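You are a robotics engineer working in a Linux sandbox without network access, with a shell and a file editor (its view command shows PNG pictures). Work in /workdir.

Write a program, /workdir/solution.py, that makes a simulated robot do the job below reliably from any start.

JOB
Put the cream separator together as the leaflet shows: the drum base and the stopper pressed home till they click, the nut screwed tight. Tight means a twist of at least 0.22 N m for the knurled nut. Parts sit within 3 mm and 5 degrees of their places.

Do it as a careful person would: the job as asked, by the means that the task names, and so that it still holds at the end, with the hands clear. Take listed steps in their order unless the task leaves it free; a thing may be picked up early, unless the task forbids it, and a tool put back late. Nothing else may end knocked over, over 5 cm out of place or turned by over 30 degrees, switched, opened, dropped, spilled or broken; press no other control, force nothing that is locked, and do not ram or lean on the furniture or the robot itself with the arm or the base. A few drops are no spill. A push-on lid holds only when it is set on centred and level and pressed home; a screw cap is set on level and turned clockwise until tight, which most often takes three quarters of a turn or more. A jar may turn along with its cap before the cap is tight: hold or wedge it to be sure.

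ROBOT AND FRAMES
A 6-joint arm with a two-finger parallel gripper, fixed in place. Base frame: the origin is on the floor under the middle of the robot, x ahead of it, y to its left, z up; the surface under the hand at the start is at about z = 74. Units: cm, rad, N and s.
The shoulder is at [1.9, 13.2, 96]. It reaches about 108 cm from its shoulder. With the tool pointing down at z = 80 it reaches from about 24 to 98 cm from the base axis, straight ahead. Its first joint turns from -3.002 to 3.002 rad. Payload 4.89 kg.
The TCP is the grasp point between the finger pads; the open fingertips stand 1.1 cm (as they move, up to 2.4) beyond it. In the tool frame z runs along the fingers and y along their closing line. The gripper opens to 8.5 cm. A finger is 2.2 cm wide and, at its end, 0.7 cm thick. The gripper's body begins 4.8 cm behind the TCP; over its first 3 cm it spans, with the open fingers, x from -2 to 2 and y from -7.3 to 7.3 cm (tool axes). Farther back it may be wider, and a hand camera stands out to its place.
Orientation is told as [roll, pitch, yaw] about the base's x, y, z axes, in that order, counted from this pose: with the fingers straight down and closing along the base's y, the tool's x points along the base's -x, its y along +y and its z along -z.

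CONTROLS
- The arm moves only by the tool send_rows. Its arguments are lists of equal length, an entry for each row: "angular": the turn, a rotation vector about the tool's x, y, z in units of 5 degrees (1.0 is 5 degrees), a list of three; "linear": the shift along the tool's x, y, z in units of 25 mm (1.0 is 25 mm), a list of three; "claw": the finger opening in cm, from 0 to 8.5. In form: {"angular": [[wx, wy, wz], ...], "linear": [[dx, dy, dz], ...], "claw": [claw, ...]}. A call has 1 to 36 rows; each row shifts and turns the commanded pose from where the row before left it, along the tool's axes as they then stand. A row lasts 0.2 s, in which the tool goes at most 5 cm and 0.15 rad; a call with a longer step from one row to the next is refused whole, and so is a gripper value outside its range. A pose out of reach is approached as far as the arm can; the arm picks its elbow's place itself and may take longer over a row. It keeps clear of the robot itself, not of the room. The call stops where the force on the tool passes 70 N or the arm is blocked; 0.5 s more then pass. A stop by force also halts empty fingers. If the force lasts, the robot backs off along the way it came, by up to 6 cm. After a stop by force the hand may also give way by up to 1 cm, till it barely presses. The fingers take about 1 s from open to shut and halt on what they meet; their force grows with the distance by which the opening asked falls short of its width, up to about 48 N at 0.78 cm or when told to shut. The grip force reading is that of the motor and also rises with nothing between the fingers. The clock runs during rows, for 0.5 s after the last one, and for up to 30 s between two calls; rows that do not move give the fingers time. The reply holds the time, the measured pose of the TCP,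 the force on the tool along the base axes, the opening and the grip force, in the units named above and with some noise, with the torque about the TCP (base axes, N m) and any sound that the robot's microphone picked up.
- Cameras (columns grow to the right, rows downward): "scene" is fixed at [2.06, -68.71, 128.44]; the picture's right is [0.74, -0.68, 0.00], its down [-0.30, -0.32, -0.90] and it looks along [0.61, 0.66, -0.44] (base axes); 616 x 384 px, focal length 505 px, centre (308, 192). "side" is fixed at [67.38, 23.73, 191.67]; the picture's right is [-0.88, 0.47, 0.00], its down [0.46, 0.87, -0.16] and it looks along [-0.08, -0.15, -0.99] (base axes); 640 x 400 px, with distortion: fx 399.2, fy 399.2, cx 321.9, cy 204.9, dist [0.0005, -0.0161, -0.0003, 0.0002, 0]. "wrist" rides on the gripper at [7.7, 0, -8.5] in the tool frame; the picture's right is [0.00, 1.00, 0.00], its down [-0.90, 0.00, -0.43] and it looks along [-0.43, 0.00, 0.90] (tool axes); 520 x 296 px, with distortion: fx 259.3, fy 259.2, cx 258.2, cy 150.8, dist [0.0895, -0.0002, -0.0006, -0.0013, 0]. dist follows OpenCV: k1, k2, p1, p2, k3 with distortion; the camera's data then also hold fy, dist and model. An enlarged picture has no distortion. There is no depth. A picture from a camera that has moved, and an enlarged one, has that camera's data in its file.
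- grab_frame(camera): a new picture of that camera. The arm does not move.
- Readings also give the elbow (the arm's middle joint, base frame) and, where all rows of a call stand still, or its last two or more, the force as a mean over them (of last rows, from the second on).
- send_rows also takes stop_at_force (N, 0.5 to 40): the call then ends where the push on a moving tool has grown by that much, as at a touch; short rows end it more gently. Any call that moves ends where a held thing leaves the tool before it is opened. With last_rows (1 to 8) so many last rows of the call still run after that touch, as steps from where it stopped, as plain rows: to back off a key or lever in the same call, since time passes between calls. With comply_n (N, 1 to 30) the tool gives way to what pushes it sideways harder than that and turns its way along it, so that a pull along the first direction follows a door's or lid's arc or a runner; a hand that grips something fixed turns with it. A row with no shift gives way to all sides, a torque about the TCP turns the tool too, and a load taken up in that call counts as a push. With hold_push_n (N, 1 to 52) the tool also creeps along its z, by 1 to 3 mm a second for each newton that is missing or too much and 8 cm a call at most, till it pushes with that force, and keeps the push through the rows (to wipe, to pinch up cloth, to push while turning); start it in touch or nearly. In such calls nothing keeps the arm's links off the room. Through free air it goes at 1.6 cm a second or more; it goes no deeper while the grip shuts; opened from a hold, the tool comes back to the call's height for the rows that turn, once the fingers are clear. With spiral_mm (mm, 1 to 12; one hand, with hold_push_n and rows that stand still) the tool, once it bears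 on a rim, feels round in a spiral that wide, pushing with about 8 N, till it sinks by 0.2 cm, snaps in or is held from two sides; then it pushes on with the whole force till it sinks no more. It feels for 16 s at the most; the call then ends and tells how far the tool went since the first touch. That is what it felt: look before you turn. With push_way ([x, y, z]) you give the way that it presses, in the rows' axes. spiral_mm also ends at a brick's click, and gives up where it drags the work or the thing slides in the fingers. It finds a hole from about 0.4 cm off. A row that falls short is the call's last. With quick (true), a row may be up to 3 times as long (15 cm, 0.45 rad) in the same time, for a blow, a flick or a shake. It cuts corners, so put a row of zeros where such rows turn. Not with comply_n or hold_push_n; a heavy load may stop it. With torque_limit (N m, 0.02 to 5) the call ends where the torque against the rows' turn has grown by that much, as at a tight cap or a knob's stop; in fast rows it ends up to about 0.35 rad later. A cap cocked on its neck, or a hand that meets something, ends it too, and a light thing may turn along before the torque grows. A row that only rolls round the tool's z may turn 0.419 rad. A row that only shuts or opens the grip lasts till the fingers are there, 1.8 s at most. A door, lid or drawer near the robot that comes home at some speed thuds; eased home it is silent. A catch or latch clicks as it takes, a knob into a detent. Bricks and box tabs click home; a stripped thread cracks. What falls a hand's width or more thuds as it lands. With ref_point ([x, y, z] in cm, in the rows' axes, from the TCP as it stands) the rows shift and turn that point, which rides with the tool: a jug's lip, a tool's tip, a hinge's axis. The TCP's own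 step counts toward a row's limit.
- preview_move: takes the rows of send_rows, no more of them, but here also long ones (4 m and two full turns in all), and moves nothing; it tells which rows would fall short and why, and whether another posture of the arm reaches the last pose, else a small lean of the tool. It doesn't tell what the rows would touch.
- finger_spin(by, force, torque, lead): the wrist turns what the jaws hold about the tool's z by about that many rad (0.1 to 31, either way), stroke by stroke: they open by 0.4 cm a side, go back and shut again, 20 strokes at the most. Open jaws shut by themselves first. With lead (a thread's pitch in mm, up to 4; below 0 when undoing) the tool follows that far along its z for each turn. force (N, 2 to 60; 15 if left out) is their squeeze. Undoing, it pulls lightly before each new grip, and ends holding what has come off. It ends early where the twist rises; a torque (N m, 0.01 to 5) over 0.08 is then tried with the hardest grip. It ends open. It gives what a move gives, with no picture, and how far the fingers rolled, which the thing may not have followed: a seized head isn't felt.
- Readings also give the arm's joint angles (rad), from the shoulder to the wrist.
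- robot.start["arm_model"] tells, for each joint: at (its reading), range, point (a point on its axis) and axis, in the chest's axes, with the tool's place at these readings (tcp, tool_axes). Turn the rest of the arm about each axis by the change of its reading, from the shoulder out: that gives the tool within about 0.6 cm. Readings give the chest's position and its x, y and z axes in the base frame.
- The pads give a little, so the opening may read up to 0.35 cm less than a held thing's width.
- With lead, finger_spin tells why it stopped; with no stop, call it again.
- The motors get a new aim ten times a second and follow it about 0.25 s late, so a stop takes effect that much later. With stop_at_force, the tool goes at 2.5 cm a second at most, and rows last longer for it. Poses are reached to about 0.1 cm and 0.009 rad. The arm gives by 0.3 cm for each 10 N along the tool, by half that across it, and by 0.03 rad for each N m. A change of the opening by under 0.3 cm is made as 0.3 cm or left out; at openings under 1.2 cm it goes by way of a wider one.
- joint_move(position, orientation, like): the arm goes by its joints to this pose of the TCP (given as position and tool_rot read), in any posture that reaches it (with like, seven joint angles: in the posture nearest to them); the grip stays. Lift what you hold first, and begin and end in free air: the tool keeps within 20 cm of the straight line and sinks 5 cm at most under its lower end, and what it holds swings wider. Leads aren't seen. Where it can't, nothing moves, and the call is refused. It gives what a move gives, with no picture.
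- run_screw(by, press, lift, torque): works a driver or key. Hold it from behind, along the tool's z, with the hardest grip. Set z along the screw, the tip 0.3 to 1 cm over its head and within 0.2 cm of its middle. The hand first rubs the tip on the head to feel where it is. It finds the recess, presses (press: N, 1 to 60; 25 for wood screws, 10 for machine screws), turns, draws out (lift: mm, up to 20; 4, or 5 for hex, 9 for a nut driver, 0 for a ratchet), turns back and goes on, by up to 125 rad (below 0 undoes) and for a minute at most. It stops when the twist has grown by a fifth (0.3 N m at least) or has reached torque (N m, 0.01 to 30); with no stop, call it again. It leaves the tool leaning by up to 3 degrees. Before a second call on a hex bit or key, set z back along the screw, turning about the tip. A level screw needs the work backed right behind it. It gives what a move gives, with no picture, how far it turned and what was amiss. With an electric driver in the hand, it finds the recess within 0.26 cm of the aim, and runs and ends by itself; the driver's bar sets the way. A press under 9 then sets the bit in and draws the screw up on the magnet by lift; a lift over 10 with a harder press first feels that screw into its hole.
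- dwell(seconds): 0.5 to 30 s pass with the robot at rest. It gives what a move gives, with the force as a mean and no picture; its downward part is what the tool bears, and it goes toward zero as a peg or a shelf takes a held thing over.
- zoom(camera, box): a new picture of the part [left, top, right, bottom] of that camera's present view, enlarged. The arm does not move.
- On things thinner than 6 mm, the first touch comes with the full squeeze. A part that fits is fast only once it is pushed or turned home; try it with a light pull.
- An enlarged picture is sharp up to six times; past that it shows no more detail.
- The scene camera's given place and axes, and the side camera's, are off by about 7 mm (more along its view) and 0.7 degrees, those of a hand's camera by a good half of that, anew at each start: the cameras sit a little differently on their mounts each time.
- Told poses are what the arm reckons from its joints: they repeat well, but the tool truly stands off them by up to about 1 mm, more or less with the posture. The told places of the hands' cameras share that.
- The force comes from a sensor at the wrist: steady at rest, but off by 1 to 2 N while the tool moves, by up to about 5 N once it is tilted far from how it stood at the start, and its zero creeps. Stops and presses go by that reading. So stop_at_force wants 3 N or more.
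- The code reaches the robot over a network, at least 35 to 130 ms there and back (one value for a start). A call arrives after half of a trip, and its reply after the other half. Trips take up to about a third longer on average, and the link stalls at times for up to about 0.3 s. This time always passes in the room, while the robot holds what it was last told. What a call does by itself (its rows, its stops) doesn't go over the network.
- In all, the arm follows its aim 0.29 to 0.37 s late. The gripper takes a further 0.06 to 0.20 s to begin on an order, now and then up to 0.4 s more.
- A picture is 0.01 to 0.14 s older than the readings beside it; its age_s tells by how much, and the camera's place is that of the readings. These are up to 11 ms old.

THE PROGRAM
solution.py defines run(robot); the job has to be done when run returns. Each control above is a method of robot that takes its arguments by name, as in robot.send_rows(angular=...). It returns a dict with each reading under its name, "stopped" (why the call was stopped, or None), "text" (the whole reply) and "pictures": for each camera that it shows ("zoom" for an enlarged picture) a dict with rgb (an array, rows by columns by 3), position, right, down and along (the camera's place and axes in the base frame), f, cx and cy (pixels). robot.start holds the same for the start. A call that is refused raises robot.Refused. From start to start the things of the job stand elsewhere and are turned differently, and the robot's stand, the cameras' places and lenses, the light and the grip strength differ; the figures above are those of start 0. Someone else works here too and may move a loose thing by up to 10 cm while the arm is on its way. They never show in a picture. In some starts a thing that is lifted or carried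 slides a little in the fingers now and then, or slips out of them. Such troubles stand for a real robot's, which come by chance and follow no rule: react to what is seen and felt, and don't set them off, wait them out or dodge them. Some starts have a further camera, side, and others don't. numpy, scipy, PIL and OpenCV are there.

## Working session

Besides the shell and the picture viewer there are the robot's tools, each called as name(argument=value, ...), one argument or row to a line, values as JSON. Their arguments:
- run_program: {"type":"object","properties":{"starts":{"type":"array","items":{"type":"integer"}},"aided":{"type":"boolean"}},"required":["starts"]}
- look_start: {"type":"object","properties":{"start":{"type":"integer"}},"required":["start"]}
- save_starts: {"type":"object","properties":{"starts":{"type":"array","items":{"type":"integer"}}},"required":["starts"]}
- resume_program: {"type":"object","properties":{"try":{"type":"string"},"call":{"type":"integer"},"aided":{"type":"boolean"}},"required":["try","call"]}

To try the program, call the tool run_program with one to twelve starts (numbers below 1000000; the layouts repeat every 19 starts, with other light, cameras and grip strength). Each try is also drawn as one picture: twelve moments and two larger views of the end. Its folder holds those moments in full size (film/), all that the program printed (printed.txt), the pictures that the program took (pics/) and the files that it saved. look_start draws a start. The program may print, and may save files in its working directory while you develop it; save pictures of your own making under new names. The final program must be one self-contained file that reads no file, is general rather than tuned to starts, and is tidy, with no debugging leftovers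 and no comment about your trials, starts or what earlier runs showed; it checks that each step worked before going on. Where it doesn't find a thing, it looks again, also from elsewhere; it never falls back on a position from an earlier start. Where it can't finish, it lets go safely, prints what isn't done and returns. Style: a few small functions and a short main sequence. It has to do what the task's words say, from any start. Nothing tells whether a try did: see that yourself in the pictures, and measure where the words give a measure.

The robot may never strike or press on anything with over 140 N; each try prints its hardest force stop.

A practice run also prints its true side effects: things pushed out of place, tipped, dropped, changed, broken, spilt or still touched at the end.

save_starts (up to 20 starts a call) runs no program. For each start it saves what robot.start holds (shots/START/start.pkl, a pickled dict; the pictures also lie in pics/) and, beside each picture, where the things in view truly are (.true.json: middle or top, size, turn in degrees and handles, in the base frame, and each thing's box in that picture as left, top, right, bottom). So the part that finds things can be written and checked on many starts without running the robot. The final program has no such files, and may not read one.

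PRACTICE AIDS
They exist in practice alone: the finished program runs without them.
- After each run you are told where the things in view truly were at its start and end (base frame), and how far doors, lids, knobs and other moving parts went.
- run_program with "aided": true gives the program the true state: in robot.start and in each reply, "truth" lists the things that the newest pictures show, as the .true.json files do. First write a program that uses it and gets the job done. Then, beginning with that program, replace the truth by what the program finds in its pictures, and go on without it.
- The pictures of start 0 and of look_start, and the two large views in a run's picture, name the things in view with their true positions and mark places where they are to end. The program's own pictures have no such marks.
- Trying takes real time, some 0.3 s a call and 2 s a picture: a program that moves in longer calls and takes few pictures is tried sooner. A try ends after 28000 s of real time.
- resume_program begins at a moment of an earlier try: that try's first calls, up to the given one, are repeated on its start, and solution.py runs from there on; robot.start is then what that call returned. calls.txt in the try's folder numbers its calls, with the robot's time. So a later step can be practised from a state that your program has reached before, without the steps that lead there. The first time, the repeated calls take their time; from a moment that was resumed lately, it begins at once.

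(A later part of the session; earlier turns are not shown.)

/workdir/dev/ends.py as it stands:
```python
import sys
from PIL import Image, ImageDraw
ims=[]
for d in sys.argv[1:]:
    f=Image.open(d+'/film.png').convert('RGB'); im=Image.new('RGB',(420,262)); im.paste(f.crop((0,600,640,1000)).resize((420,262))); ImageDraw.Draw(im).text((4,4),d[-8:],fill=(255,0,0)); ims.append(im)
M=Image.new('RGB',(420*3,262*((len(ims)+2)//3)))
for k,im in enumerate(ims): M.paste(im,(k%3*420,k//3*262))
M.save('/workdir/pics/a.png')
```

View /workdir/runs/051_start119/film.png

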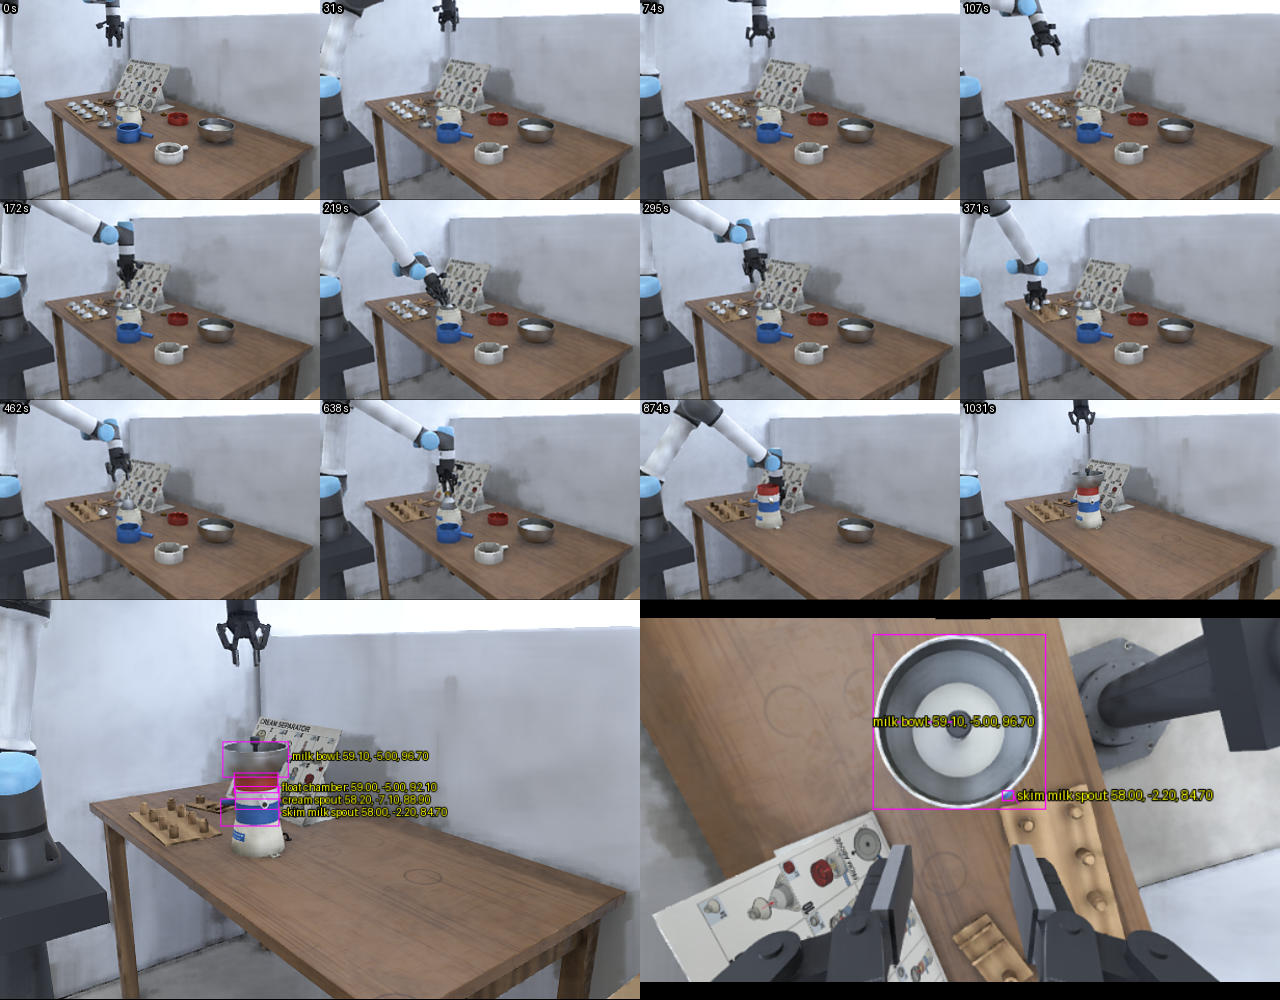

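View /workdir/pics/a.png

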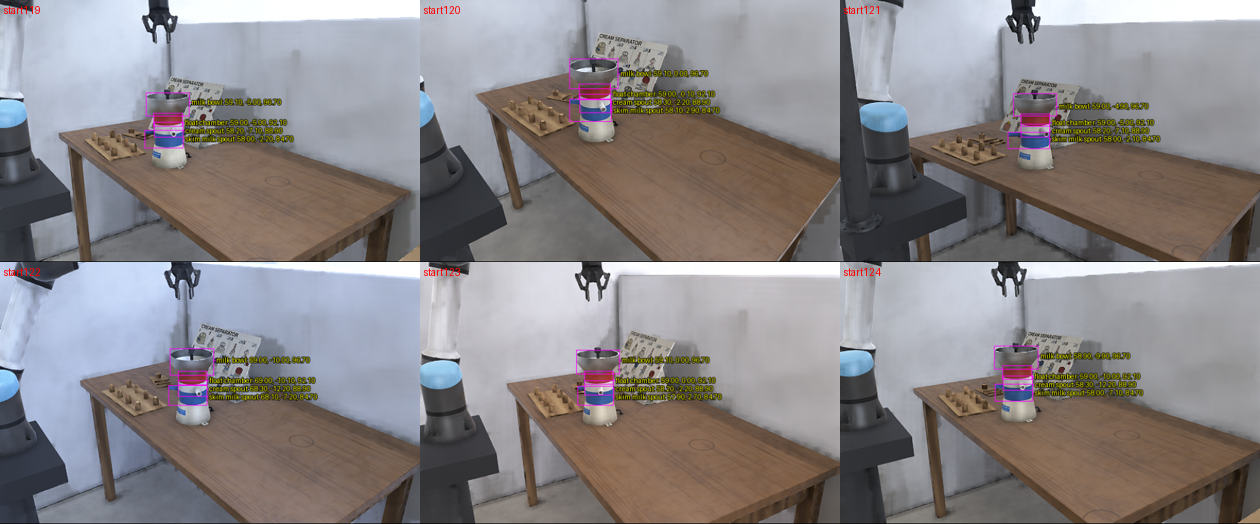

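run_program(
  starts=[125,126,127,128,129,130,131],
)

```text
start 125: the program ran to its end; ended at 1082 s after 446 calls; force stops 0; side effects: none; picture: runs/052_start125/film.png
truly, at the start (base frame, cm): sealing ring middle [69.4, 33.5, 75.9], turned -88.0 degrees; cone disc middle [48.6, 39.5, 77.1], turned -85.0 degrees; cone disc middle [49.3, 31.0, 77.1], turned -85.0 degrees; cone disc middle [49.9, 22.6, 77.1], turned -85.0 degrees; cone disc middle [50.6, 14.1, 77.1], turned -85.0 degrees; cone disc middle [57.0, 40.2, 77.1], turned -85.0 degrees; cone disc middle [57.7, 31.7, 77.1], turned -85.0 degrees; cone disc middle [58.4, 23.3, 77.1], turned -85.0 degrees; top disc middle [59.1, 14.8, 77.5], turned -85.0 degrees; drum hood middle [77.4, 20.4, 77.0], turned -90.0 degrees; skim milk spout middle [58.7, -19.6, 76.9], turned -59.0 degrees; cream spout middle [59.4, -46.0, 76.1], turned -93.0 degrees; float chamber middle [50.0, -0.4, 75.9], turned 22.0 degrees; yellow float middle [75.6, -22.8, 74.8], turned 42.0 degrees; milk bowl middle [81.3, -41.0, 77.5], turned -147.0 degrees; drum base middle [75.2, 9.2, 77.9], turned -109.0 degrees
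truly, at the end (base frame, cm): sealing ring middle [64.1, 0.0, 83.1], turned -89.0 degrees; cone disc middle [64.0, -0.1, 86.3], turned -88.0 degrees; cone disc middle [64.0, 0.0, 85.6], turned -88.0 degrees; cone disc middle [64.0, 0.0, 84.9], turned -89.0 degrees; cone disc middle [64.0, 0.0, 84.2], turned -91.0 degrees; cone disc middle [64.0, -0.1, 86.0], turned -88.0 degrees; cone disc middle [64.0, 0.0, 85.2], turned -88.0 degrees; cone disc middle [64.0, 0.0, 84.5], turned -90.0 degrees; top disc middle [64.0, -0.1, 87.1], turned -88.0 degrees; drum hood middle [64.0, 0.0, 86.3], turned -90.0 degrees; skim milk spout middle [63.0, 2.8, 84.7], turned 109.0 degrees; cream spout middle [63.3, -2.2, 88.9], turned -109.0 degrees; float chamber middle [64.1, 0.0, 92.1], turned 22.0 degrees; yellow float middle [64.1, 0.0, 92.3], turned 42.0 degrees; milk bowl middle [64.1, 0.0, 96.7], turned -146.0 degrees; drum base middle [64.0, 0.0, 86.3], turned -109.0 degrees
Going over it again, as the stopper can only be set on from a better place.
The separator is put together.

start 126: the program ran to its end; ended at 1056 s after 440 calls; force stops 0; side effects: none; picture: runs/052_start126/film.png
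truly, at the start (base frame, cm): sealing ring middle [76.2, 28.8, 75.9], turned -79.0 degrees; cone disc middle [52.8, 35.1, 77.1], turned -89.0 degrees; cone disc middle [52.9, 26.6, 77.1], turned -89.0 degrees; cone disc middle [52.9, 18.1, 77.1], turned -89.0 degrees; cone disc middle [53.0, 9.6, 77.1], turned -89.0 degrees; cone disc middle [61.3, 35.1, 77.1], turned -89.0 degrees; cone disc middle [61.4, 26.6, 77.1], turned -89.0 degrees; cone disc middle [61.4, 18.1, 77.1], turned -89.0 degrees; top disc middle [61.5, 9.6, 77.5], turned -89.0 degrees; drum hood middle [98.2, -10.2, 77.0], turned -166.0 degrees; skim milk spout middle [57.2, -29.0, 76.9], turned -50.0 degrees; cream spout middle [57.9, -53.0, 76.1], turned 35.0 degrees; float chamber middle [76.4, -27.5, 75.9], turned -93.0 degrees; yellow float middle [77.1, 0.4, 74.8], turned -122.0 degrees; milk bowl middle [78.7, -43.1, 77.5], turned 0.0 degrees; drum base middle [55.1, -3.3, 77.9], turned -19.0 degrees
truly, at the end (base frame, cm): sealing ring middle [69.0, -10.1, 83.1], turned -173.0 degrees; cone disc middle [69.0, -10.1, 86.3], turned -89.0 degrees; cone disc middle [69.0, -10.1, 85.6], turned -88.0 degrees; cone disc middle [68.9, -10.1, 84.9], turned -95.0 degrees; cone disc middle [69.0, -10.0, 84.2], turned -95.0 degrees; cone disc middle [69.0, -10.1, 86.0], turned -88.0 degrees; cone disc middle [68.9, -10.1, 85.2], turned -88.0 degrees; cone disc middle [69.0, -10.1, 84.5], turned -94.0 degrees; top disc middle [69.0, -10.1, 87.1], turned -88.0 degrees; drum hood middle [68.9, -10.1, 86.3], turned -167.0 degrees; skim milk spout middle [68.0, -7.2, 84.7], turned 112.0 degrees; cream spout middle [68.2, -12.2, 88.9], turned -113.0 degrees; float chamber middle [69.1, -10.0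, 92.1], turned -89.0 degrees; yellow float middle [69.2, -10.0, 92.3], turned -132.0 degrees; milk bowl middle [69.0, -10.0, 96.7], turned 6.0 degrees; drum base middle [69.0, -10.0, 86.3], turned -20.0 degrees
The separator is put together.

start 127: the program ran to its end; ended at 1210 s after 488 calls; force stops 0; side effects: none; picture: runs/052_start127/film.png
truly, at the start (base frame, cm): sealing ring middle [58.8, 41.3, 75.9], turned -96.0 degrees; cone disc middle [39.2, 50.1, 77.1], turned -87.0 degrees; cone disc middle [39.6, 41.6, 77.1], turned -87.0 degrees; cone disc middle [40.0, 33.1, 77.1], turned -87.0 degrees; cone disc middle [40.4, 24.6, 77.1], turned -87.0 degrees; cone disc middle [47.7, 50.4, 77.1], turned -87.0 degrees; cone disc middle [48.1, 42.0, 77.1], turned -87.0 degrees; cone disc middle [48.5, 33.5, 77.1], turned -87.0 degrees; top disc middle [48.9, 25.0, 77.5], turned -87.0 degrees; drum hood middle [66.0, 25.5, 77.0], turned -83.0 degrees; skim milk spout middle [40.4, -13.9, 76.9], turned 51.0 degrees; cream spout middle [42.6, -37.0, 76.1], turned -175.0 degrees; float chamber middle [81.3, 0.7, 75.9], turned -113.0 degrees; yellow float middle [67.3, -7.7, 74.8], turned -16.0 degrees; milk bowl middle [65.8, -31.1, 77.5], turned -93.0 degrees; drum base middle [40.5, 10.0, 77.9], turned -102.0 degrees
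truly, at the end (base frame, cm): sealing ring middle [54.0, 4.9, 83.1], turned 139.0 degrees; cone disc middle [53.9, 4.9, 86.3], turned -83.0 degrees; cone disc middle [54.0, 4.9, 85.6], turned -83.0 degrees; cone disc middle [54.0, 4.9, 84.9], turned -84.0 degrees; cone disc middle [54.0, 5.0, 84.1], turned -85.0 degrees; cone disc middle [54.0, 4.9, 86.0], turned -83.0 degrees; cone disc middle [54.0, 4.9, 85.2], turned -83.0 degrees; cone disc middle [54.0, 4.9, 84.5], turned -85.0 degrees; top disc middle [53.9, 5.0, 87.1], turned 49.0 degrees; drum hood middle [54.0, 4.9, 86.3], turned -83.0 degrees; skim milk spout middle [53.0, 7.8, 84.7], turned 110.0 degrees; cream spout middle [53.2, 2.8, 88.9], turned -109.0 degrees; float chamber middle [54.0, 5.1, 92.1], turned -113.0 degrees; yellow float middle [54.0, 5.1, 92.3], turned -16.0 degrees; milk bowl middle [54.0, 5.1, 96.7], turned -94.0 degrees; drum base middle [54.0, 5.0, 86.3], turned -102.0 degrees
Going over it again, as the arm was stopped on its way: stopped in row 9: the held thing left the tool; the commanded pose is now the measured one.
Going over it again, as the top disc can only be set on from a better place.
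Going over it again, as the top disc can only be set on from a better place.
Going over it again, as the fingers don't get to the cream spout.
The separator is put together.

start 128: the program ran to its end; ended at 1881 s after 721 calls; force stops 0; side effects: none; picture: runs/052_start128/film.png
truly, at the start (base frame, cm): sealing ring middle [66.7, 17.3, 75.9], turned -101.0 degrees; cone disc middle [44.5, 30.1, 77.1], turned -86.0 degrees; cone disc middle [45.1, 21.6, 77.1], turned -86.0 degrees; cone disc middle [45.6, 13.2, 77.1], turned -86.0 degrees; cone disc middle [46.2, 4.7, 77.1], turned -86.0 degrees; cone disc middle [53.0, 30.7, 77.1], turned -86.0 degrees; cone disc middle [53.5, 22.2, 77.1], turned -86.0 degrees; cone disc middle [54.1, 13.7, 77.1], turned -86.0 degrees; top disc middle [54.7, 5.3, 77.5], turned -86.0 degrees; drum hood middle [69.5, -5.0, 77.0], turned -167.0 degrees; skim milk spout middle [49.4, -30.5, 76.9], turned 73.0 degrees; cream spout middle [56.5, -58.0, 76.1], turned -135.0 degrees; float chamber middle [67.4, -35.0, 75.9], turned 61.0 degrees; yellow float middle [82.2, -19.0, 74.8], turned 7.0 degrees; milk bowl middle [77.9, -52.2, 77.5], turned -89.0 degrees; drum base middle [48.0, -9.5, 77.9], turned -142.0 degrees
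truly, at the end (base frame, cm): sealing ring middle [59.0, -15.1, 83.1], turned 142.0 degrees; cone disc middle [58.9, -15.1, 86.3], turned -84.0 degrees; cone disc middle [59.0, -15.0, 85.6], turned -84.0 degrees; cone disc middle [59.0, -15.0, 84.8], turned -85.0 degrees; cone disc middle [59.0, -15.0, 84.1], turned -88.0 degrees; cone disc middle [59.0, -15.1, 85.9], turned -84.0 degrees; cone disc middle [59.0, -15.0, 85.2], turned -84.0 degrees; cone disc middle [59.0, -15.0, 84.5], turned -86.0 degrees; top disc middle [59.0, -15.1, 87.1], turned -84.0 degrees; drum hood middle [59.0, -15.1, 86.3], turned -167.0 degrees; skim milk spout middle [58.0, -12.1, 84.7], turned 110.0 degrees; cream spout middle [58.4, -17.1, 88.9], turned -110.0 degrees; float chamber middle [59.1, -15.1, 92.1], turned 61.0 degrees; yellow float middle [59.1, -15.1, 92.3], turned 7.0 degrees; milk bowl middle [59.0, -15.1, 96.7], turned -88.0 degrees; drum base middle [59.0, -15.0, 86.3], turned -142.0 degrees
Going over it again, as the skim milk spout can only be set on from a better place.
Going over it again, as the skim milk spout can only be set on from a better place.
Going over it again, as the skim milk spout can only be set on from a better place.
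Going over it again, as the skim milk spout can only be set on from a better place.
Going over it again, as the arm was stopped on its way: stopped in row 8: the held thing left the tool; the commanded pose is now the measured one.
Going over it again, as the skim milk spout can only be set on from a better place.
Going over it again, as the fingers don't get to the cream spout.
Going over it again, as the stopper can only be set on from a better place.
The separator is put together.

start 129: the program ran to its end; ended at 1093 s after 470 calls; force stops 0; side effects: none; picture: runs/052_start129/film.png
truly, at the start (base frame, cm): sealing ring middle [73.0, 29.8, 75.9], turned -82.0 degrees; cone disc middle [52.4, 39.9, 77.1], turned -97.0 degrees; cone disc middle [51.3, 31.4, 77.1], turned -97.0 degrees; cone disc middle [50.2, 23.0, 77.1], turned -97.0 degrees; cone disc middle [49.2, 14.6, 77.1], turned -97.0 degrees; cone disc middle [60.8, 38.8, 77.1], turned -97.0 degrees; cone disc middle [59.7, 30.4, 77.1], turned -97.0 degrees; cone disc middle [58.7, 21.9, 77.1], turned -97.0 degrees; top disc middle [57.6, 13.5, 77.5], turned -97.0 degrees; drum hood middle [72.5, 17.8, 77.0], turned -97.0 degrees; skim milk spout middle [49.8, -23.1, 76.9], turned -12.0 degrees; cream spout middle [57.4, -43.6, 76.1], turned -35.0 degrees; float chamber middle [88.2, -22.7, 75.9], turned -13.0 degrees; yellow float middle [85.1, -1.0, 74.8], turned 138.0 degrees; milk bowl middle [83.3, -44.5, 77.5], turned 11.0 degrees; drum base middle [69.9, -22.3, 77.9], turned -135.0 degrees
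truly, at the end (base frame, cm): sealing ring middle [64.1, -5.1, 83.1], turned -146.0 degrees; cone disc middle [64.1, -5.0, 86.3], turned -94.0 degrees; cone disc middle [64.1, -5.0, 85.6], turned -94.0 degrees; cone disc middle [64.1, -5.0, 84.9], turned -95.0 degrees; cone disc middle [64.1, -5.0, 84.1], turned -96.0 degrees; cone disc middle [64.1, -5.0, 86.0], turned -94.0 degrees; cone disc middle [64.1, -5.0, 85.2], turned -94.0 degrees; cone disc middle [64.1, -5.0, 84.5], turned -96.0 degrees; top disc middle [64.1, -5.0, 87.1], turned -94.0 degrees; drum hood middle [64.0, -4.9, 86.3], turned -96.0 degrees; skim milk spout middle [63.0, -2.3, 84.7], turned 110.0 degrees; cream spout middle [63.2, -7.1, 88.9], turned -110.0 degrees; float chamber middle [64.1, -5.0, 92.1], turned -8.0 degrees; yellow float middle [64.1, -5.0, 92.3], turned 143.0 degrees; milk bowl middle [64.0, -5.0, 96.7], turned 17.0 degrees; drum base middle [64.0, -5.0, 86.3], turned -135.0 degrees
Going over it again, as the stopper can only be set on from a better place.
The separator is put together.

start 130: the program ran to its end; ended at 1090 s after 438 calls; force stops 0; side effects: none; picture: runs/052_start130/film.png
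truly, at the start (base frame, cm): sealing ring middle [75.1, 42.0, 75.9], turned -87.0 degrees; cone disc middle [44.1, 44.5, 77.1], turned -93.0 degrees; cone disc middle [43.7, 36.0, 77.1], turned -93.0 degrees; cone disc middle [43.3, 27.5, 77.1], turned -93.0 degrees; cone disc middle [42.9, 19.0, 77.1], turned -93.0 degrees; cone disc middle [52.6, 44.0, 77.1], turned -93.0 degrees; cone disc middle [52.2, 35.6, 77.1], turned -93.0 degrees; cone disc middle [51.8, 27.1, 77.1], turned -93.0 degrees; top disc middle [51.4, 18.6, 77.5], turned -93.0 degrees; drum hood middle [68.9, 26.3, 77.0], turned -13.0 degrees; skim milk spout middle [43.1, -18.3, 76.9], turned 105.0 degrees; cream spout middle [62.1, -14.5, 76.1], turned 178.0 degrees; float chamber middle [77.0, -1.0, 75.9], turned -175.0 degrees; yellow float middle [76.9, -14.0, 74.8], turned -22.0 degrees; milk bowl middle [70.8, -36.3, 77.5], turned 179.0 degrees; drum base middle [46.3, 6.1, 77.9], turned -39.0 degrees
truly, at the end (base frame, cm): sealing ring middle [59.1, 5.0, 83.1], turned -79.0 degrees; cone disc middle [59.0, 5.0, 86.3], turned -87.0 degrees; cone disc middle [59.1, 5.0, 85.6], turned -87.0 degrees; cone disc middle [59.1, 5.0, 84.9], turned -87.0 degrees; cone disc middle [59.1, 5.0, 84.1], turned -89.0 degrees; cone disc middle [59.0, 5.0, 86.0], turned -87.0 degrees; cone disc middle [59.1, 5.0, 85.2], turned -87.0 degrees; cone disc middle [59.1, 5.0, 84.5], turned -88.0 degrees; top disc middle [59.0, 5.0, 87.1], turned -85.0 degrees; drum hood middle [58.9, 4.9, 86.3], turned -12.0 degrees; skim milk spout middle [58.0, 7.8, 84.7], turned 110.0 degrees; cream spout middle [58.3, 2.8, 88.9], turned -110.0 degrees; float chamber middle [59.0, 5.0, 92.1], turned -175.0 degrees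; yellow float middle [59.0, 5.1, 92.3], turned -22.0 degrees; milk bowl middle [59.0, 5.0, 96.7], turned 178.0 degrees; drum base middle [59.0, 5.0, 86.3], turned -40.0 degrees
Going over it again, as the fingers missed the drum base.
Going over it again, as the fingers don't get to the cream spout.
The separator is put together.

start 131: the program ran to its end; ended at 975 s after 412 calls; force stops 0; side effects: none; picture: runs/052_start131/film.png
truly, at the start (base frame, cm): sealing ring middle [82.0, 26.6, 75.9], turned -82.0 degrees; cone disc middle [58.7, 32.0, 77.1], turned -84.0 degrees; cone disc middle [59.6, 23.5, 77.1], turned -84.0 degrees; cone disc middle [60.5, 15.1, 77.1], turned -84.0 degrees; cone disc middle [61.5, 6.7, 77.1], turned -84.0 degrees; cone disc middle [67.1, 32.9, 77.1], turned -84.0 degrees; cone disc middle [68.0, 24.5, 77.1], turned -84.0 degrees; cone disc middle [69.0, 16.0, 77.1], turned -84.0 degrees; top disc middle [69.9, 7.6, 77.5], turned -84.0 degrees; drum hood middle [82.1, 14.1, 77.0], turned -67.0 degrees; skim milk spout middle [65.8, -29.5, 76.9], turned -42.0 degrees; cream spout middle [69.6, -49.7, 76.1], turned -54.0 degrees; float chamber middle [90.6, -23.9, 75.9], turned 15.0 degrees; yellow float middle [93.2, -7.3, 74.8], turned 154.0 degrees; milk bowl middle [97.8, -48.6, 77.5], turned -65.0 degrees; drum base middle [59.6, -12.8, 77.9], turned 45.0 degrees
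truly, at the end (base frame, cm): sealing ring middle [74.1, -10.0, 83.1], turned -86.0 degrees; cone disc middle [74.0, -10.0, 86.3], turned -85.0 degrees; cone disc middle [74.0, -10.0, 85.6], turned -85.0 degrees; cone disc middle [74.0, -10.0, 84.9], turned -86.0 degrees; cone disc middle [74.0, -10.0, 84.1], turned -83.0 degrees; cone disc middle [74.0, -10.0, 86.0], turned -85.0 degrees; cone disc middle [74.0, -10.0, 85.2], turned -85.0 degrees; cone disc middle [74.1, -10.0, 84.5], turned -88.0 degrees; top disc middle [74.0, -10.0, 87.1], turned -85.0 degrees; drum hood middle [74.0, -10.0, 86.3], turned -66.0 degrees; skim milk spout middle [73.1, -7.2, 84.7], turned 110.0 degrees; cream spout middle [73.3, -12.0, 88.9], turned -110.0 degrees; float chamber middle [74.0, -9.9, 92.1], turned 15.0 degrees; yellow float middle [73.9, -9.9, 92.3], turned 153.0 degrees; milk bowl middle [74.0, -10.0, 96.7], turned -65.0 degrees; drum base middle [74.0, -10.0, 86.3], turned 45.0 degrees
The separator is put together.
```

```bash
cd /workdir && python3 dev/ends.py runs/052_* && cat src/f_plan.py && ls runs/052_start128/pics | wc -l && ls runs/052_start128/pics | head -5
```

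```text
# ---------------------------------------------------------------- planning grasps and routes

Grip = namedtuple("Grip", "offset height low width opening tilts by_pipe inside play",
                  defaults=[(0, 12, -12, 24, -24, 36, -36), False, False, 1.1])
Grip.__doc__ = """How a part, or its pipe, is held: the jaws' distance from its axis, the heights of the contact and of
the fingertips over its foot, its width there, the opening to come with, and the tool's possible tilts about the closing
line in degrees. A grip from inside spreads the fingers' corners in the part's hole. To let go, they open by `play`."""
ASLANT = [sign * tilt for tilt in (45, 55, 65, 80, 115, 120, 125, 135) for sign in (1, -1)]
ENDWISE = [sign * tilt for tilt in (20, 26, 33, 40, 60, 90) for sign in (1, -1)]
GRIPS = {  # by these a part is set on; the first is preferred
    "drum base": [Grip(0, 6.9, 5.9, 1.8, 4.5)],
    "sealing ring": [Grip(3.14, 0.17, -0.15, 0.45, 1.7, (42,))],
    "cone disc": [Grip(0, 0.03, -0.4, 5.6, 6.9, (0,)), Grip(0, 1.38, 1.38, 0.62, 0, (42,), inside=True)],
    "top disc": [Grip(0, 0.03, -0.4, 5.6, 6.9, (0,)), Grip(0, 2.4, 1.95, 2.8, 4.2)],
    "hood": [Grip(0, 2.1, 1.2, 6.8, 8.3), Grip(0, 5.5, 5.05, 3.6, 5.5)],
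    "nut": [Grip(0, 0.7, 0.25, 3.36, 5.3, (0,))],
    "skim milk spout": [Grip(4.75, 4.4, 3.9, 1.2, 2.5, play=0.6)],
    "cream spout": [Grip(4.75, 2.8, 1.9, 1.2, 2.5)],
    "float chamber": [Grip(5.21, 3.1, 2.3, 0.4, 1.8)],
    "float": [Grip(0, 1.1, 0.75, 4.8, 6.2)],
    "milk bowl": [Grip(7.77, 6, 5, 0.4, 2)],
    "stopper": [Grip(0, 7, None, 2.38, 3.7, (45, -45, 56, -56, 67, -67, 34, -34, 88, -88, 115, -115))],
}
SPARE_GRIPS = {  # by these a part is only righted or moved
    "drum base": [Grip(0, height, None, 1.8, 3.5, ASLANT) for height in (3.8, 5.5)],
    "cone disc": [Grip(0, 0.1, None, 5.6, 7.2, ASLANT)],
    "top disc": [Grip(0, 0.1, None, 5.6, 7.2, ASLANT)],
    "hood": [Grip(0, 1.9, None, 6.8, 8.4, ASLANT)],
    "nut": [Grip(0, 0.9, None, 3.36, 5, ASLANT)],
    "skim milk spout": [Grip(0, 3.5, None, 1.8, 3.5, ENDWISE, True), Grip(5.25, 0.8, None, 0.35, 2, ASLANT)],
    "cream spout": [Grip(0, 2.4, None, 1.8, 3.5, ENDWISE, True), Grip(5.25, 0.8, None, 0.35, 2, ASLANT)],
    "float chamber": [Grip(5.21, 2.8, None, 0.4, 2, ASLANT)],
    "float": [Grip(0, 1, None, 4.8, 6.4, ASLANT)],
    "stopper": [Grip(0, height, None, 1.2, 2.4, (85, -85, 65, -65)) for height in (5, 3.5, 2)],
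}
HOVER, TALLEST, REGRASP = 6.0, 8.0, 7.0
Plan = namedtuple("Plan", "cost grip grasp goal")


def pinch(grip, tilt):
    """The tool's pose for a grip at the origin that closes along y. A tilted finger bears with its lower corner."""
    if grip.low is None:
        return drawn_back(tool_pose((0, 0, grip.height), 0, tilt), tip_reach(grip.width) - 1)
    rise, slope, sign = grip.height - grip.low, max(abs(tilt), 1e-6), np.copysign(1, tilt)
    corner = min(rise / np.sin(slope), 2.2) / np.cos(slope) / 2 - rise * np.tan(slope)
    return tool_pose((sign * corner, 0, grip.low), 0, tilt) @ pose((sign * 1.1, 0, -tip_reach(grip.width)))


def grasps(part, grip, table):
    """The tool's possible poses in the part's frame, each with a cost."""
    corners = [(x, y * (grip.opening / 2 + 0.7), tip_reach(grip.width)) for x in (-1.1, 1.1) for y in (-1, 1)]
    frame = part.shape.annex[1] if grip.by_pipe else np.eye(4)
    for tilt, side, azimuth in itertools.product(grip.tilts, {-grip.offset, grip.offset}, range(0, 360, 15)):
        grasp = frame @ pose(yaw=np.radians(azimuth)) @ shifted(pinch(grip, np.radians(tilt)), (0, side, 0))
        T = part.T @ grasp
        too_deep = max(table + 0.05 - apply(T, corners)[:, 2].min(), 0) / max(-T[2, 2], 0.01)
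        if T[2, 2] < -0.4 and too_deep < (0.9 if tilt else 0.2):
            if grip in GRIPS[part.name]:
                awkward = 2 * GRIPS[part.name].index(grip)
                awkward += 0.05 * abs(abs(tilt) - grip.tilts[0]) + 2 * (tilt * grip.tilts[0] < 0)
            else:
                awkward = 1 + T[2, 2]
            yield drawn_back(grasp, too_deep), awkward + 3 * abs(T[2, 1]) + too_deep * (1 if grip.low is None else 10)


def hand_balls(width):
    """Balls (x, y, z, radius) in the tool frame that cover the hand and its camera."""
    tip, half = tip_reach(width), width / 2
    jaw = [(x, half + 0.35, tip - 0.35, 0.35) for x in (-0.8, 0, 0.8)]
    jaw += [(x, half + 0.7, tip - back, 0.65) for x in (-0.5, 0.5) for back in (1.3, 2.2, 3.1)]
    jaw += [(x, half + 1.6, -2.4, 1.3) for x in (-0.7, 0.7)] + [(x, min(half + 3, 5.7), -4.4, 1.7) for x in (-0.4, 0.4)]
    jaw += [(0, y, z, 2.3) for y in (0, 2.5, 4.2 + 0.3 * half) for z in (-6.9, -8.8)] + [(0, 0.6, -10, 2.5)]
    body = [(0, 0, z, 4.2) for z in (-12, -15, -18, -21, -24)] + [(8, 0, -10, 2.6), (5, 0, -11, 2), (-4.2, 0, -10, 2.5)]
    return np.array(jaw + [(x, -y, z, r) for x, y, z, r in jaw] + body)


def gaps(centres, radii, things):
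    """For each row of balls, its least distance from the things."""
    gap = np.full(centres.shape[:-1], 9.0)
    for thing in things:
        near = np.linalg.norm(centres - thing.middle, axis=-1) < thing.shape.bound + 12
        if near.any():
            gap[near] = np.minimum(gap[near], thing.distance(centres[near]))
    return (gap - radii).min(-1)


def room(arm, bench, poses, balls, but=None):
    """For each tool pose, the clearance of the balls and of the arm from the things and from the walls that may stand
    behind and beside the table (-9 out of reach), and the height of the lowest ball over the table."""
    stands = [arm.posture(T) for T in poses]
    links = [np.r_[np.linspace(*stand.chain[:2], 6), stand.chain[2:]] for stand in stands]
    centres = np.concatenate([[apply(T, balls[:, :3]) for T in poses], links], axis=1)
    radii = np.r_[balls[:, 3], np.full(len(links[0]), 6.0)]
    inside = np.minimum((bench.edges[1] - centres[..., :2]).min(-1), centres[..., 1] - bench.edges[0, 1])
    gap = np.minimum(gaps(centres, radii, bench.but(but)), (inside + 1.5 - radii).min(1))
    return np.where([stand.ok for stand in stands], gap, -9), (centres[..., 2] - radii).min(1) - bench.table


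def crowding(gap, least, ample):
    """The cost of a clearance."""
    return np.inf if gap < least else 3 * max(1 - gap / ample, 0) ** 2


def free_grasps(arm, bench, part, grips, shunned):
    """The grasps that have room where the part lies, as plans without a goal, the cheapest first."""
    plans = []
    for grip in grips:
        balls = hand_balls(grip.opening)
        for grasp, cost in grasps(part, grip, bench.table):
            T = part.T @ grasp
            poses = [T, drawn_back(T, 2), drawn_back(T, HOVER), raised(T, 4), raised(T, TALLEST + 2)]
            gap, lowest = room(arm, bench, poses, balls, part)
            own = gaps(np.array([apply(drawn_back(T, back), balls[:, :3]) for back in (0, 1, 2)]), balls[:, 3], [part])
            cost += crowding(gap.min(), 0.05, 2) + 0.15 * abs(arm.angles(T)[0] - arm.yaw)
            if lowest.min() > -0.1 and own.min() > -0.2 and cost < np.inf:
                tried = sum(np.abs(twist(inverse(T) @ old)).max() < 0.7 for old in shunned)
                plans.append(Plan(cost + 2 * tried, grip, grasp, None))
    return sorted(plans, key=lambda plan: plan.cost)


def way_down(part, grasp, balls):
    """How a part in this grasp can be left on the table: right way up, else tipped so little that it falls that way,
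    else toppled. Returns a cost, the pose in which it is let go and the pose in which it will rest."""
    shape, spin = part.shape, pose(yaw=-np.arctan2(grasp[1, 2], grasp[0, 2]))
    home, hull, balance = LYING.get(part.name, 0), shape.hull(), int(np.degrees(np.arctan2(shape.radius, shape.height / 2)))
    ways = [(0, home, home)] + [(0.5 + 7 * (tip / balance) ** 3, tip, home) for tip in range(15, balance - 3, 3)]
    for cost, tip, rest in ways + [(7 + tip / 90, tip, tip) for tip in TOPPLED.get(part.name, ())]:
        T = tipped(shape, tip) @ spin
        T = raised(T, max(-apply(T, hull)[:, 2].min(), 0))
        if (T @ grasp)[2, 2] < -0.3 and (apply(T @ grasp, balls[:, :3])[:, 2] - balls[:, 3]).min() > -0.45:
            return cost, T, tipped(shape, rest) @ spin
    return np.inf, None, None


def plan_grasp(arm, bench, part, goals, shunned=()):
    """The cheapest grasp that has room both where the part lies and at one of its goals. Failing that, a costly
    one without a goal, by which the part can be righted or moved to a better place. None if it can't be taken at all."""
    plans, best = free_grasps(arm, bench, part, GRIPS[part.name], shunned), Plan(np.inf, None, None, None)
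    for plan in plans:
        for goal in goals if plan.cost < best.cost else ():
            if plan.grip.inside:
                goal = raised(goal, bench.top() + 0.1 - plan.grip.low - goal[2, 3])
            T = goal @ plan.grasp
            above = raised(T, max(bench.top() + 2 - goal[2, 3], 2))
            gap = room(arm, bench, [T, above, drawn_back(T, HOVER)], hand_balls(plan.grip.width + plan.grip.play), part)[0]
            cost = plan.cost + crowding(gap.min(), -0.3, 1) + 2 * max(abs(arm.posture(T).spin) - 2.2, 0)
            cost += 0.15 * abs(arm.angles(T)[0] - arm.angles(part.T @ plan.grasp)[0])
            if cost < best.cost:
                best = plan._replace(cost=cost, goal=goal)
    if best.cost > REGRASP:
        for plan in plans + free_grasps(arm, bench, part, SPARE_GRIPS.get(part.name, ()), shunned):
            cost = REGRASP + plan.cost
            cost += way_down(part, plan.grasp, hand_balls(plan.grip.opening))[0] if cost < best.cost else 0
            if cost < best.cost:
                best = plan._replace(cost=cost)
    return best if best.cost < np.inf else None


def plan_put_down(arm, bench, held, balls, goals_of):
    """The pose in which to let the held part go on a free spot of the table, so that it is easy to take again."""
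    grasp, spots, choices = inverse(held.T), bench.spots(4, 15), []
    _, tip, rest = way_down(held, grasp, hand_balls(arm.width + 1.1))
    spots = spots[gaps(spots[:, None] + UP, 0, bench.things) > min(held.shape.bound + 3, 8)]
    for yaw in np.radians(range(0, 360, 45)) if tip is not None else ():
        gap, lowest = room(arm, bench, [pose(spot, yaw) @ tip @ grasp for spot in spots], balls)
        gap = np.where(lowest > -0.9, gap, -9).clip(None, 5)
        best = np.argmax(gap - 0.02 * np.linalg.norm(spots - bench.stack[0].T[:3, 3], axis=1))
        if gap[best] > 0:
            part = held.moved(pose(spots[best], yaw) @ rest)
            plan = plan_grasp(arm, bench, part, goals_of(part))
            choices.append((crowding(gap[best], 0, 5) + (plan.cost if plan else 30), pose(spots[best], yaw) @ tip))
    if not choices:
        raise Trouble(f"there is no way to set the {held.name} down")
    return min(choices, key=lambda choice: choice[0])[1]


def plan_route(arm, bench, goal, balls):
    """Waypoints that take the hand up, across over everything on the table, and down to the goal. A hand that can't
    get across at its tilt is set upright on the way."""
    def cost(first, second, upright):
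        ends = [shifted(arm.aim, first), shifted(goal, second)]
        waypoints = [ends[0], *(tool_pose(T[:3, 3], arm.angles(T)[0]) for T in ends * upright), ends[1]]
        legs = [arm.way(A, B, 2.5) for A, B in zip([arm.aim] + waypoints, waypoints + [goal])]
        gap, lowest = room(arm, bench, [arm.aim] + sum(legs, []), balls)
        across = slice(len(legs[0]), -len(legs[-1]))
        low = max(TALLEST + 1.5 - lowest[across].min(), 0)
        tight = crowding(gap.min(), min(gap[0], gap[-1], 0.5) - 0.3, 1) + 10 * crowding(gap[across].min(), 0, 3)
        return tight + 3 * low + 0.1 * (np.linalg.norm(first) + np.linalg.norm(second)), waypoints

    best = (np.inf, None)
    rises = sorted(itertools.product((0, 2, 5, 9, 14, 20, 27), repeat=2), key=sum)
    detours = np.random.default_rng(0).uniform((-20, -20, 0), (15, 20, 25), (150, 2, 3))
    for upright in (False, True):
        for first, second in [np.outer(pair, UP) for pair in rises] + list(detours):
            if 0.1 * (np.linalg.norm(first) + np.linalg.norm(second)) < best[0]:
                best = min(best, cost(first, second, upright), key=lambda route: route[0])
        if best[1]:
            return best[1]
    raise Trouble("there is no free way for the hand")
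424
000_scene.json
000_scene.png
000_side.json
000_side.png
000_wrist.json
```

View /workdir/pics/a.png

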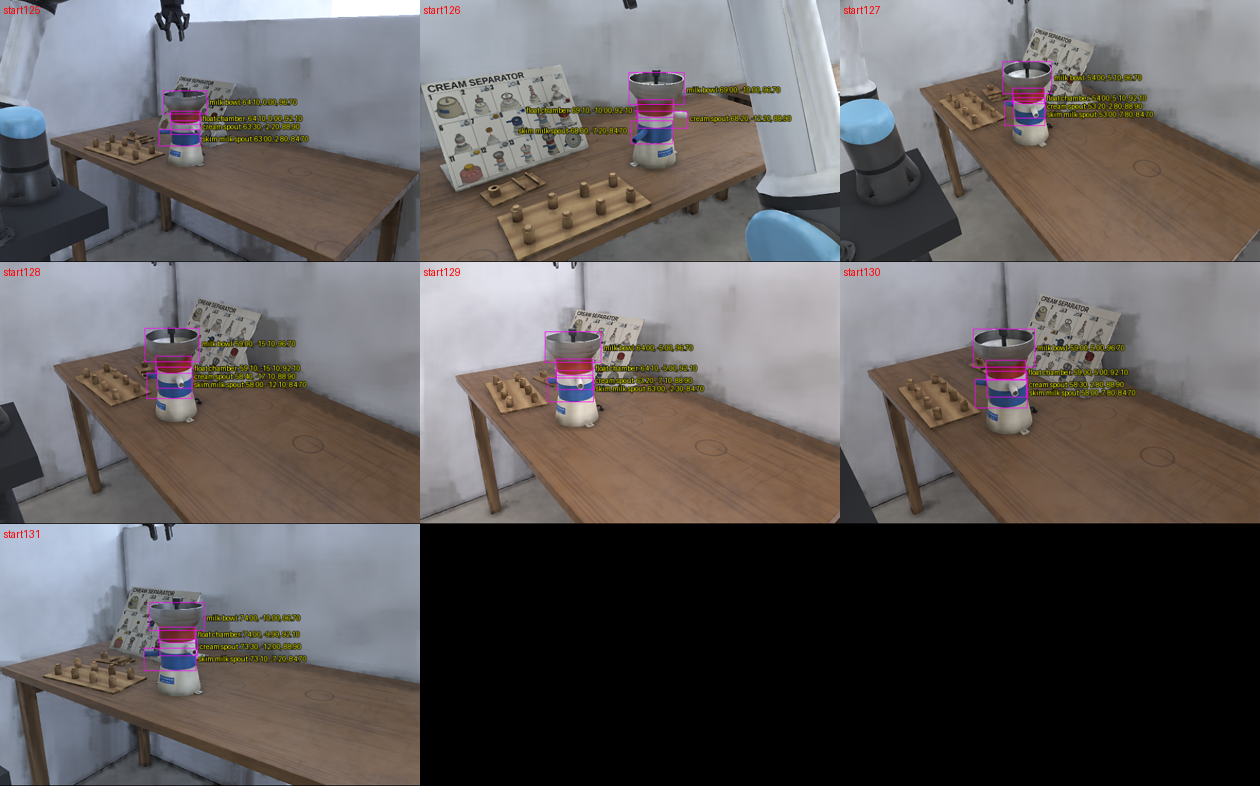

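View /workdir/runs/052_start128/film.png

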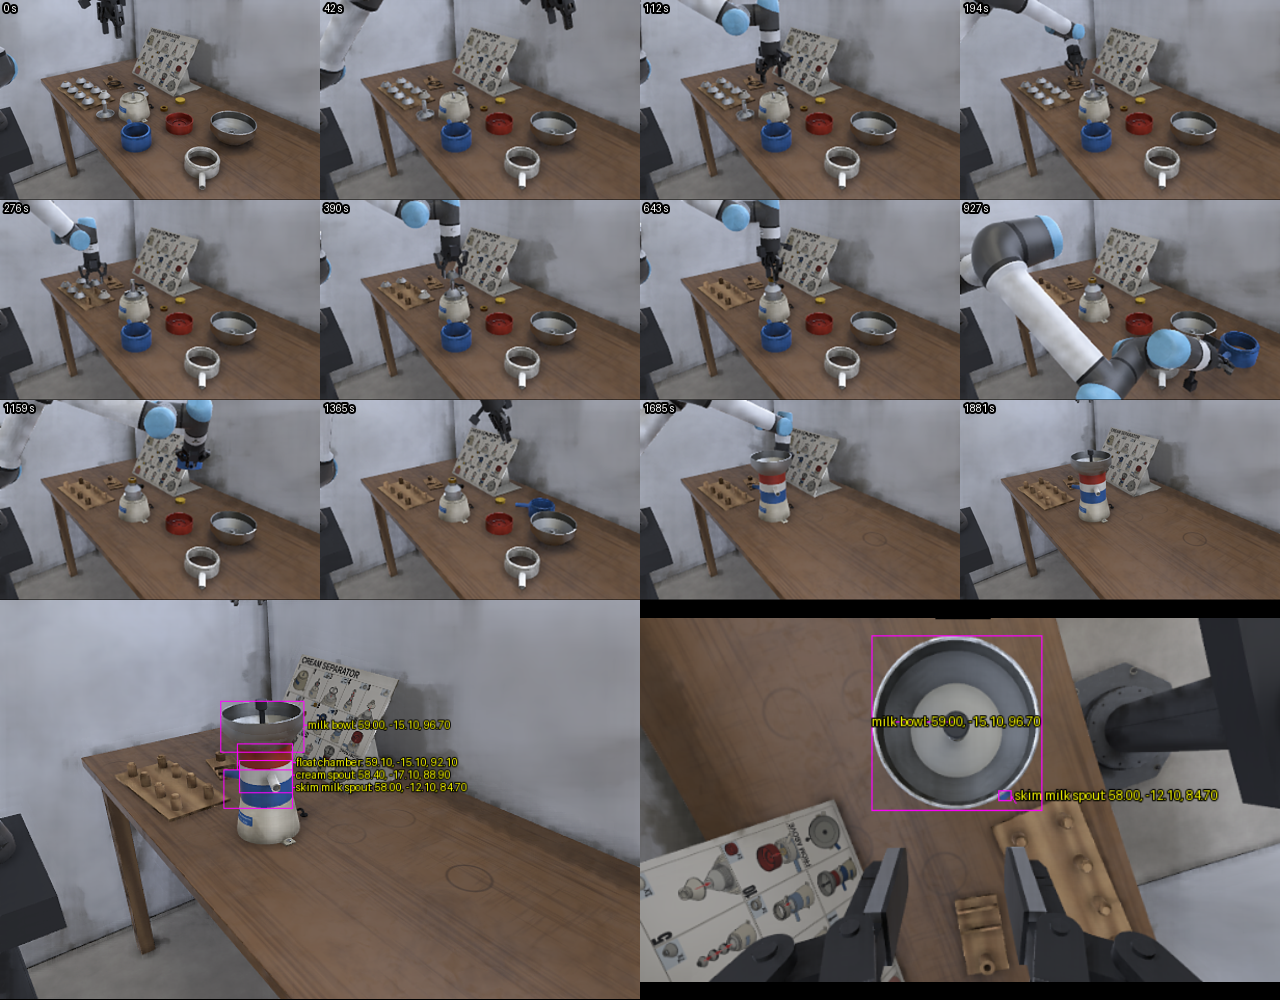

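```bash
cd /workdir && cat dev/dv.py | head -80; cat dev/hook.py | head -70; ls runs/052_start128/pics | sed -n '200,215p'; cat runs/052_start128/pics/100_zoom.json 2>/dev/null | head -30; grep -n "finger_spin" runs/052_start128/calls.txt
```

```text
"""offline helpers"""
import pickle, sys, glob, time
from types import SimpleNamespace as NS
from PIL import Image
for f in sorted(glob.glob('/workdir/src/[a-y]_*.py')): exec(compile(open(f).read(), f, 'exec'))
def note(*a): pass
def mkview(pic, T, width, corr=None):
    eye = NS(arm=NS(T=T, width=width), correction=np.eye(4) if corr is None else corr, cast=np.zeros(3))
    return View(pic, eye)
def draw(view, things, scale=2, gamma=0.8, cover=()):
    im = cv2.resize((255*(view.rgb/255.)**gamma).astype('uint8'), None, fx=scale, fy=scale, interpolation=cv2.INTER_CUBIC)
    for th in things:
        p, t = visible_edges(view, th, cover)
        if not len(p): continue
        uv, n = view.trace(p, t); off = view.edge_offsets(uv, n, 3); tol=max(.7,.02*view.pixels_per_cm(th.middle))
        for q, o in zip(uv, off): cv2.circle(im, tuple(np.round((q+.5)*scale-.5).astype(int).tolist()), 1, (0,255,0) if abs(o) < tol else (255,0,255), -1)
    return im
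def sheet(ims, out='/workdir/pics/a.png', cols=3):
    h=max(i.shape[0] for i in ims); w=max(i.shape[1] for i in ims); M=np.zeros((h*((len(ims)+cols-1)//cols), w*cols, 3),'uint8')
    for k,i in enumerate(ims): M[k//cols*h:k//cols*h+i.shape[0], k%cols*w:k%cols*w+i.shape[1]]=i
    Image.fromarray(M).save(out)
def ps(T): return np.r_[T[:3,3], np.degrees(T[:2,2]), np.degrees(heading(T))].round(2).tolist()
import json
TN={'drum hood':'hood','yellow float':'float'}
def true_pose(t):
    n=TN.get(t['name'],t['name']); yaw=np.radians(t['yaw']); c=np.array(t['centre'],float); c[2]=t['foot_top_z'][0]
    off={'skim milk spout':3.0,'cream spout':2.25}.get(n,0); c[:2]-=off*np.array([np.cos(yaw),np.sin(yaw)])
    return n,pose(c,yaw)
def start_view(s):
    d=pickle.load(open(f'/workdir/shots/{s}/start.pkl','rb')); p=dict(d['pictures']['wrist'])
    K=np.array([[p['f'],0,p['cx']],[0,p['fy'],p['cy']],[0,0,1]]); p['rgb']=cv2.undistort(p['rgb'],K,p['dist'])
    return mkview(p,tool_pose(d['position'],*d['tool_rot'][::-1]),8.5),[true_pose(t) for t in json.load(open(f'/workdir/shots/{s}/pics/000_wrist.true.json'))['things']]
def load_survey(s, run='019'):
    d=pickle.load(open(f'/workdir/runs/{run}_start{s}/log.pkl','rb')); eye=NS(arm=NS(T=None,width=8.5),correction=np.eye(4)); views=[]
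    for v in d['views']:
        eye.arm.T=v['tool']; t=v['told']
        views.append(View(dict(rgb=v['rgb'],f=v['f'],cx=v['centre'][0]+.5,cy=v['centre'][1]+.5,position=t[:3,3],right=t[:3,0],down=t[:3,1],along=t[:3,2]),eye))
    return views, eye
def truth(s):
    out=[]
    for cam in ('side','scene','wrist'):
        try: ts=json.load(open(f'/workdir/shots/{s}/pics/000_{cam}.true.json'))['things']
        except Exception: continue
        for t in ts:
            n,T=true_pose(t)
            if not any(n==m and apart(T,U)<1 for m,U in out): out.append((n,T))
    return out
def load_pics(run, corr=None):
    """the zoom pictures of a run, with the tool pose from the nominal mount"""
    eye=NS(arm=NS(T=None,width=8.5),correction=np.eye(4) if corr is None else corr, cast=np.zeros(3)); out=[]
    st=pickle.load(open('/workdir/shots/0/start.pkl','rb')); mount=inverse(tool_pose(st['position'],*st['tool_rot'][::-1]))@camera_pose(st['pictures']['wrist'])
    for f in sorted(glob.glob(f'/workdir/runs/{run}/pics/*_zoom.json')):
        p=json.load(open(f)); p['rgb']=np.array(Image.open(f[:-4]+'png').convert('RGB')); eye.arm.T=camera_pose(p)@inverse(mount); out.append(View(p,eye))
    return out,eye
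def undump(v, eye):
    eye.arm.T=v['tool']; eye.arm.width=v['width']; t=v['told']
    return View(dict(rgb=v['rgb'],f=v['f'],cx=v['centre'][0]+.5,cy=v['centre'][1]+.5,position=t[:3,3],right=t[:3,0],down=t[:3,1],along=t[:3,2]),eye)
def new_eye(corr=None): return NS(arm=NS(T=None,width=8.5),correction=np.eye(4) if corr is None else corr, cast=np.zeros(3))
def offline_worker(path):
    st=pickle.load(open('/workdir/shots/0/start.pkl','rb')); w=Worker(NS(start=st)); d=pickle.load(open(path,'rb')); w.bench.table=d['table']; H=d['stack'][0][1][:2,3]; w.bench.edges=np.array([H+(-22,-70),H+(48,70)]); w.arm.shoulder=d['shoulder']
    for k in ('fixtures','loose','stack'): setattr(w.bench,k,[Thing(n,T) for n,T in d[k]])
    return w


# ---- dev hooks
import pickle, time
from PIL import Image
_N = [0]
import builtins
def _out(*a):
    with open('notes.txt','a') as f: builtins.print(*a, file=f)
def print(*a): _out(*a); builtins.print(*[str(x)[:110] for x in a])
_KNOWN = ('t','position','tool_rot','force','wrist_torque','width','grip_force','joint angles','elbow','chest position','chest axes','mean force')
def ps(T): return np.r_[T[:3,3], np.degrees(T[:2,2]), np.degrees(heading(T))].round(2).tolist()
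def snap(tag, view, things=(), cover=()):
    im = (255*(view.rgb/255.)**0.8).astype('uint8')
    for th in things:
        p, t = visible_edges(view, th, cover)
        if not len(p): continue
        uv, n = view.trace(p, t); off = view.edge_offsets(uv, n, 3); tol=max(.7,.02*view.pixels_per_cm(th.middle))
        for q, o in zip(uv, off): cv2.circle(im, tuple(np.round(q).astype(int).tolist()), 1, (0,255,0) if abs(o) < tol else (255,0,255), -1)
    _N[0] += 1
    cv2.putText(im, '%d %s' % (_N[0], tag), (4, 16), 0, 0.5, (255, 255, 0), 1)
    Image.fromarray(im).save('d%03d.jpg' % _N[0], quality=88)
def dump(v): return dict(rgb=v.rgb, f=v.f, centre=v.centre, told=v.told, tool=v.tool, width=v.width)
def _fmt(a):
    if isinstance(a, Arm):
        r = a.reply
        return '[t%.0f F%s w%.2f %s %s]' % (r['t'], r['force'], r['width'], (r['stopped'] or '').replace('the force on the tool changed by as much as was asked','touch').replace('stopped in row ','')[:50], [l[:110] for l in r['text'].split('\n') if l.split(':')[0] not in _KNOWN and not l.startswith(('joints allow', 'stopped'))] or '')
    if isinstance(a, (float, np.floating)): return '%.2f' % a
    if isinstance(a, np.ndarray): return str(a.round(4).tolist())
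    return str(a)
def note(tag, *a):
    if a and isinstance(a[0], list) and len(a) == 5:
        views, seen, share, cover, was = a
        _LOG.append((tag, seen.name, seen.T, [(v.number, v.tool, v.width) for v in views], [(c.name, c.T) for c in cover], share, views[0].eye.correction if views else None)); pickle.dump(_LOG, open('fits.pkl', 'wb'))
        for v in views: snap(tag + ' ' + seen.name + ' %.2f' % share, v, [seen], cover)
        _out('#%d' % _N[0], tag, seen.name, '%.2f' % share, 'd', (seen.T[:3,3]-was.T[:3,3]).round(2).tolist(), 'rot', np.degrees(twist(seen.T @ inverse(was.T))[3:]).round(1).tolist())
    elif tag == 'bench':
        w = a[0]
        _out('corr', twist(w.eye.correction).round(4).tolist(), 'housing', ps(w.bench.stack[0].T), 'loose', len(w.bench.loose), 'edges', (w.bench.edges-w.bench.stack[0].T[:2,3]).round().ravel().tolist(), 't', w.arm.reply['t'])
        pickle.dump(dict(corr=w.eye.correction, table=w.bench.table, shoulder=w.arm.shoulder, aim=w.arm.aim, **{k: [(t.name, t.T) for t in getattr(w.bench, k)] for k in ('fixtures', 'loose', 'stack')}), open('bench.pkl', 'wb'))
    else:
        _out('  ', tag, *map(_fmt, a))
_LOG, _Z, _zoom = [], [0], Eye.zoom
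def _counted(self, box):
    v = _zoom(self, box); v.number = _Z[0]; _Z[0] += 1
    return v
Eye.zoom = _counted
369_zoom.png
371_zoom.json
371_zoom.png
376_zoom.json
376_zoom.png
379_zoom.json
379_zoom.png
385_zoom.json
385_zoom.png
387_zoom.json
387_zoom.png
389_zoom.json
389_zoom.png
394_zoom.json
394_zoom.png
404_zoom.json
{"position": [71.18, 20.87, 94.0], "right": [-0.9657, 0.2596, -0.0033], "down": [0.2497, 0.9255, -0.2847], "along": [-0.0708, -0.2758, -0.9586], "f": 607.4, "cx": 161.8, "cy": 113.6, "age_s": 0.106}279:279 642.9 s finger_spin
280:280 710.5 s finger_spin
281:281 747.9 s finger_spin
```

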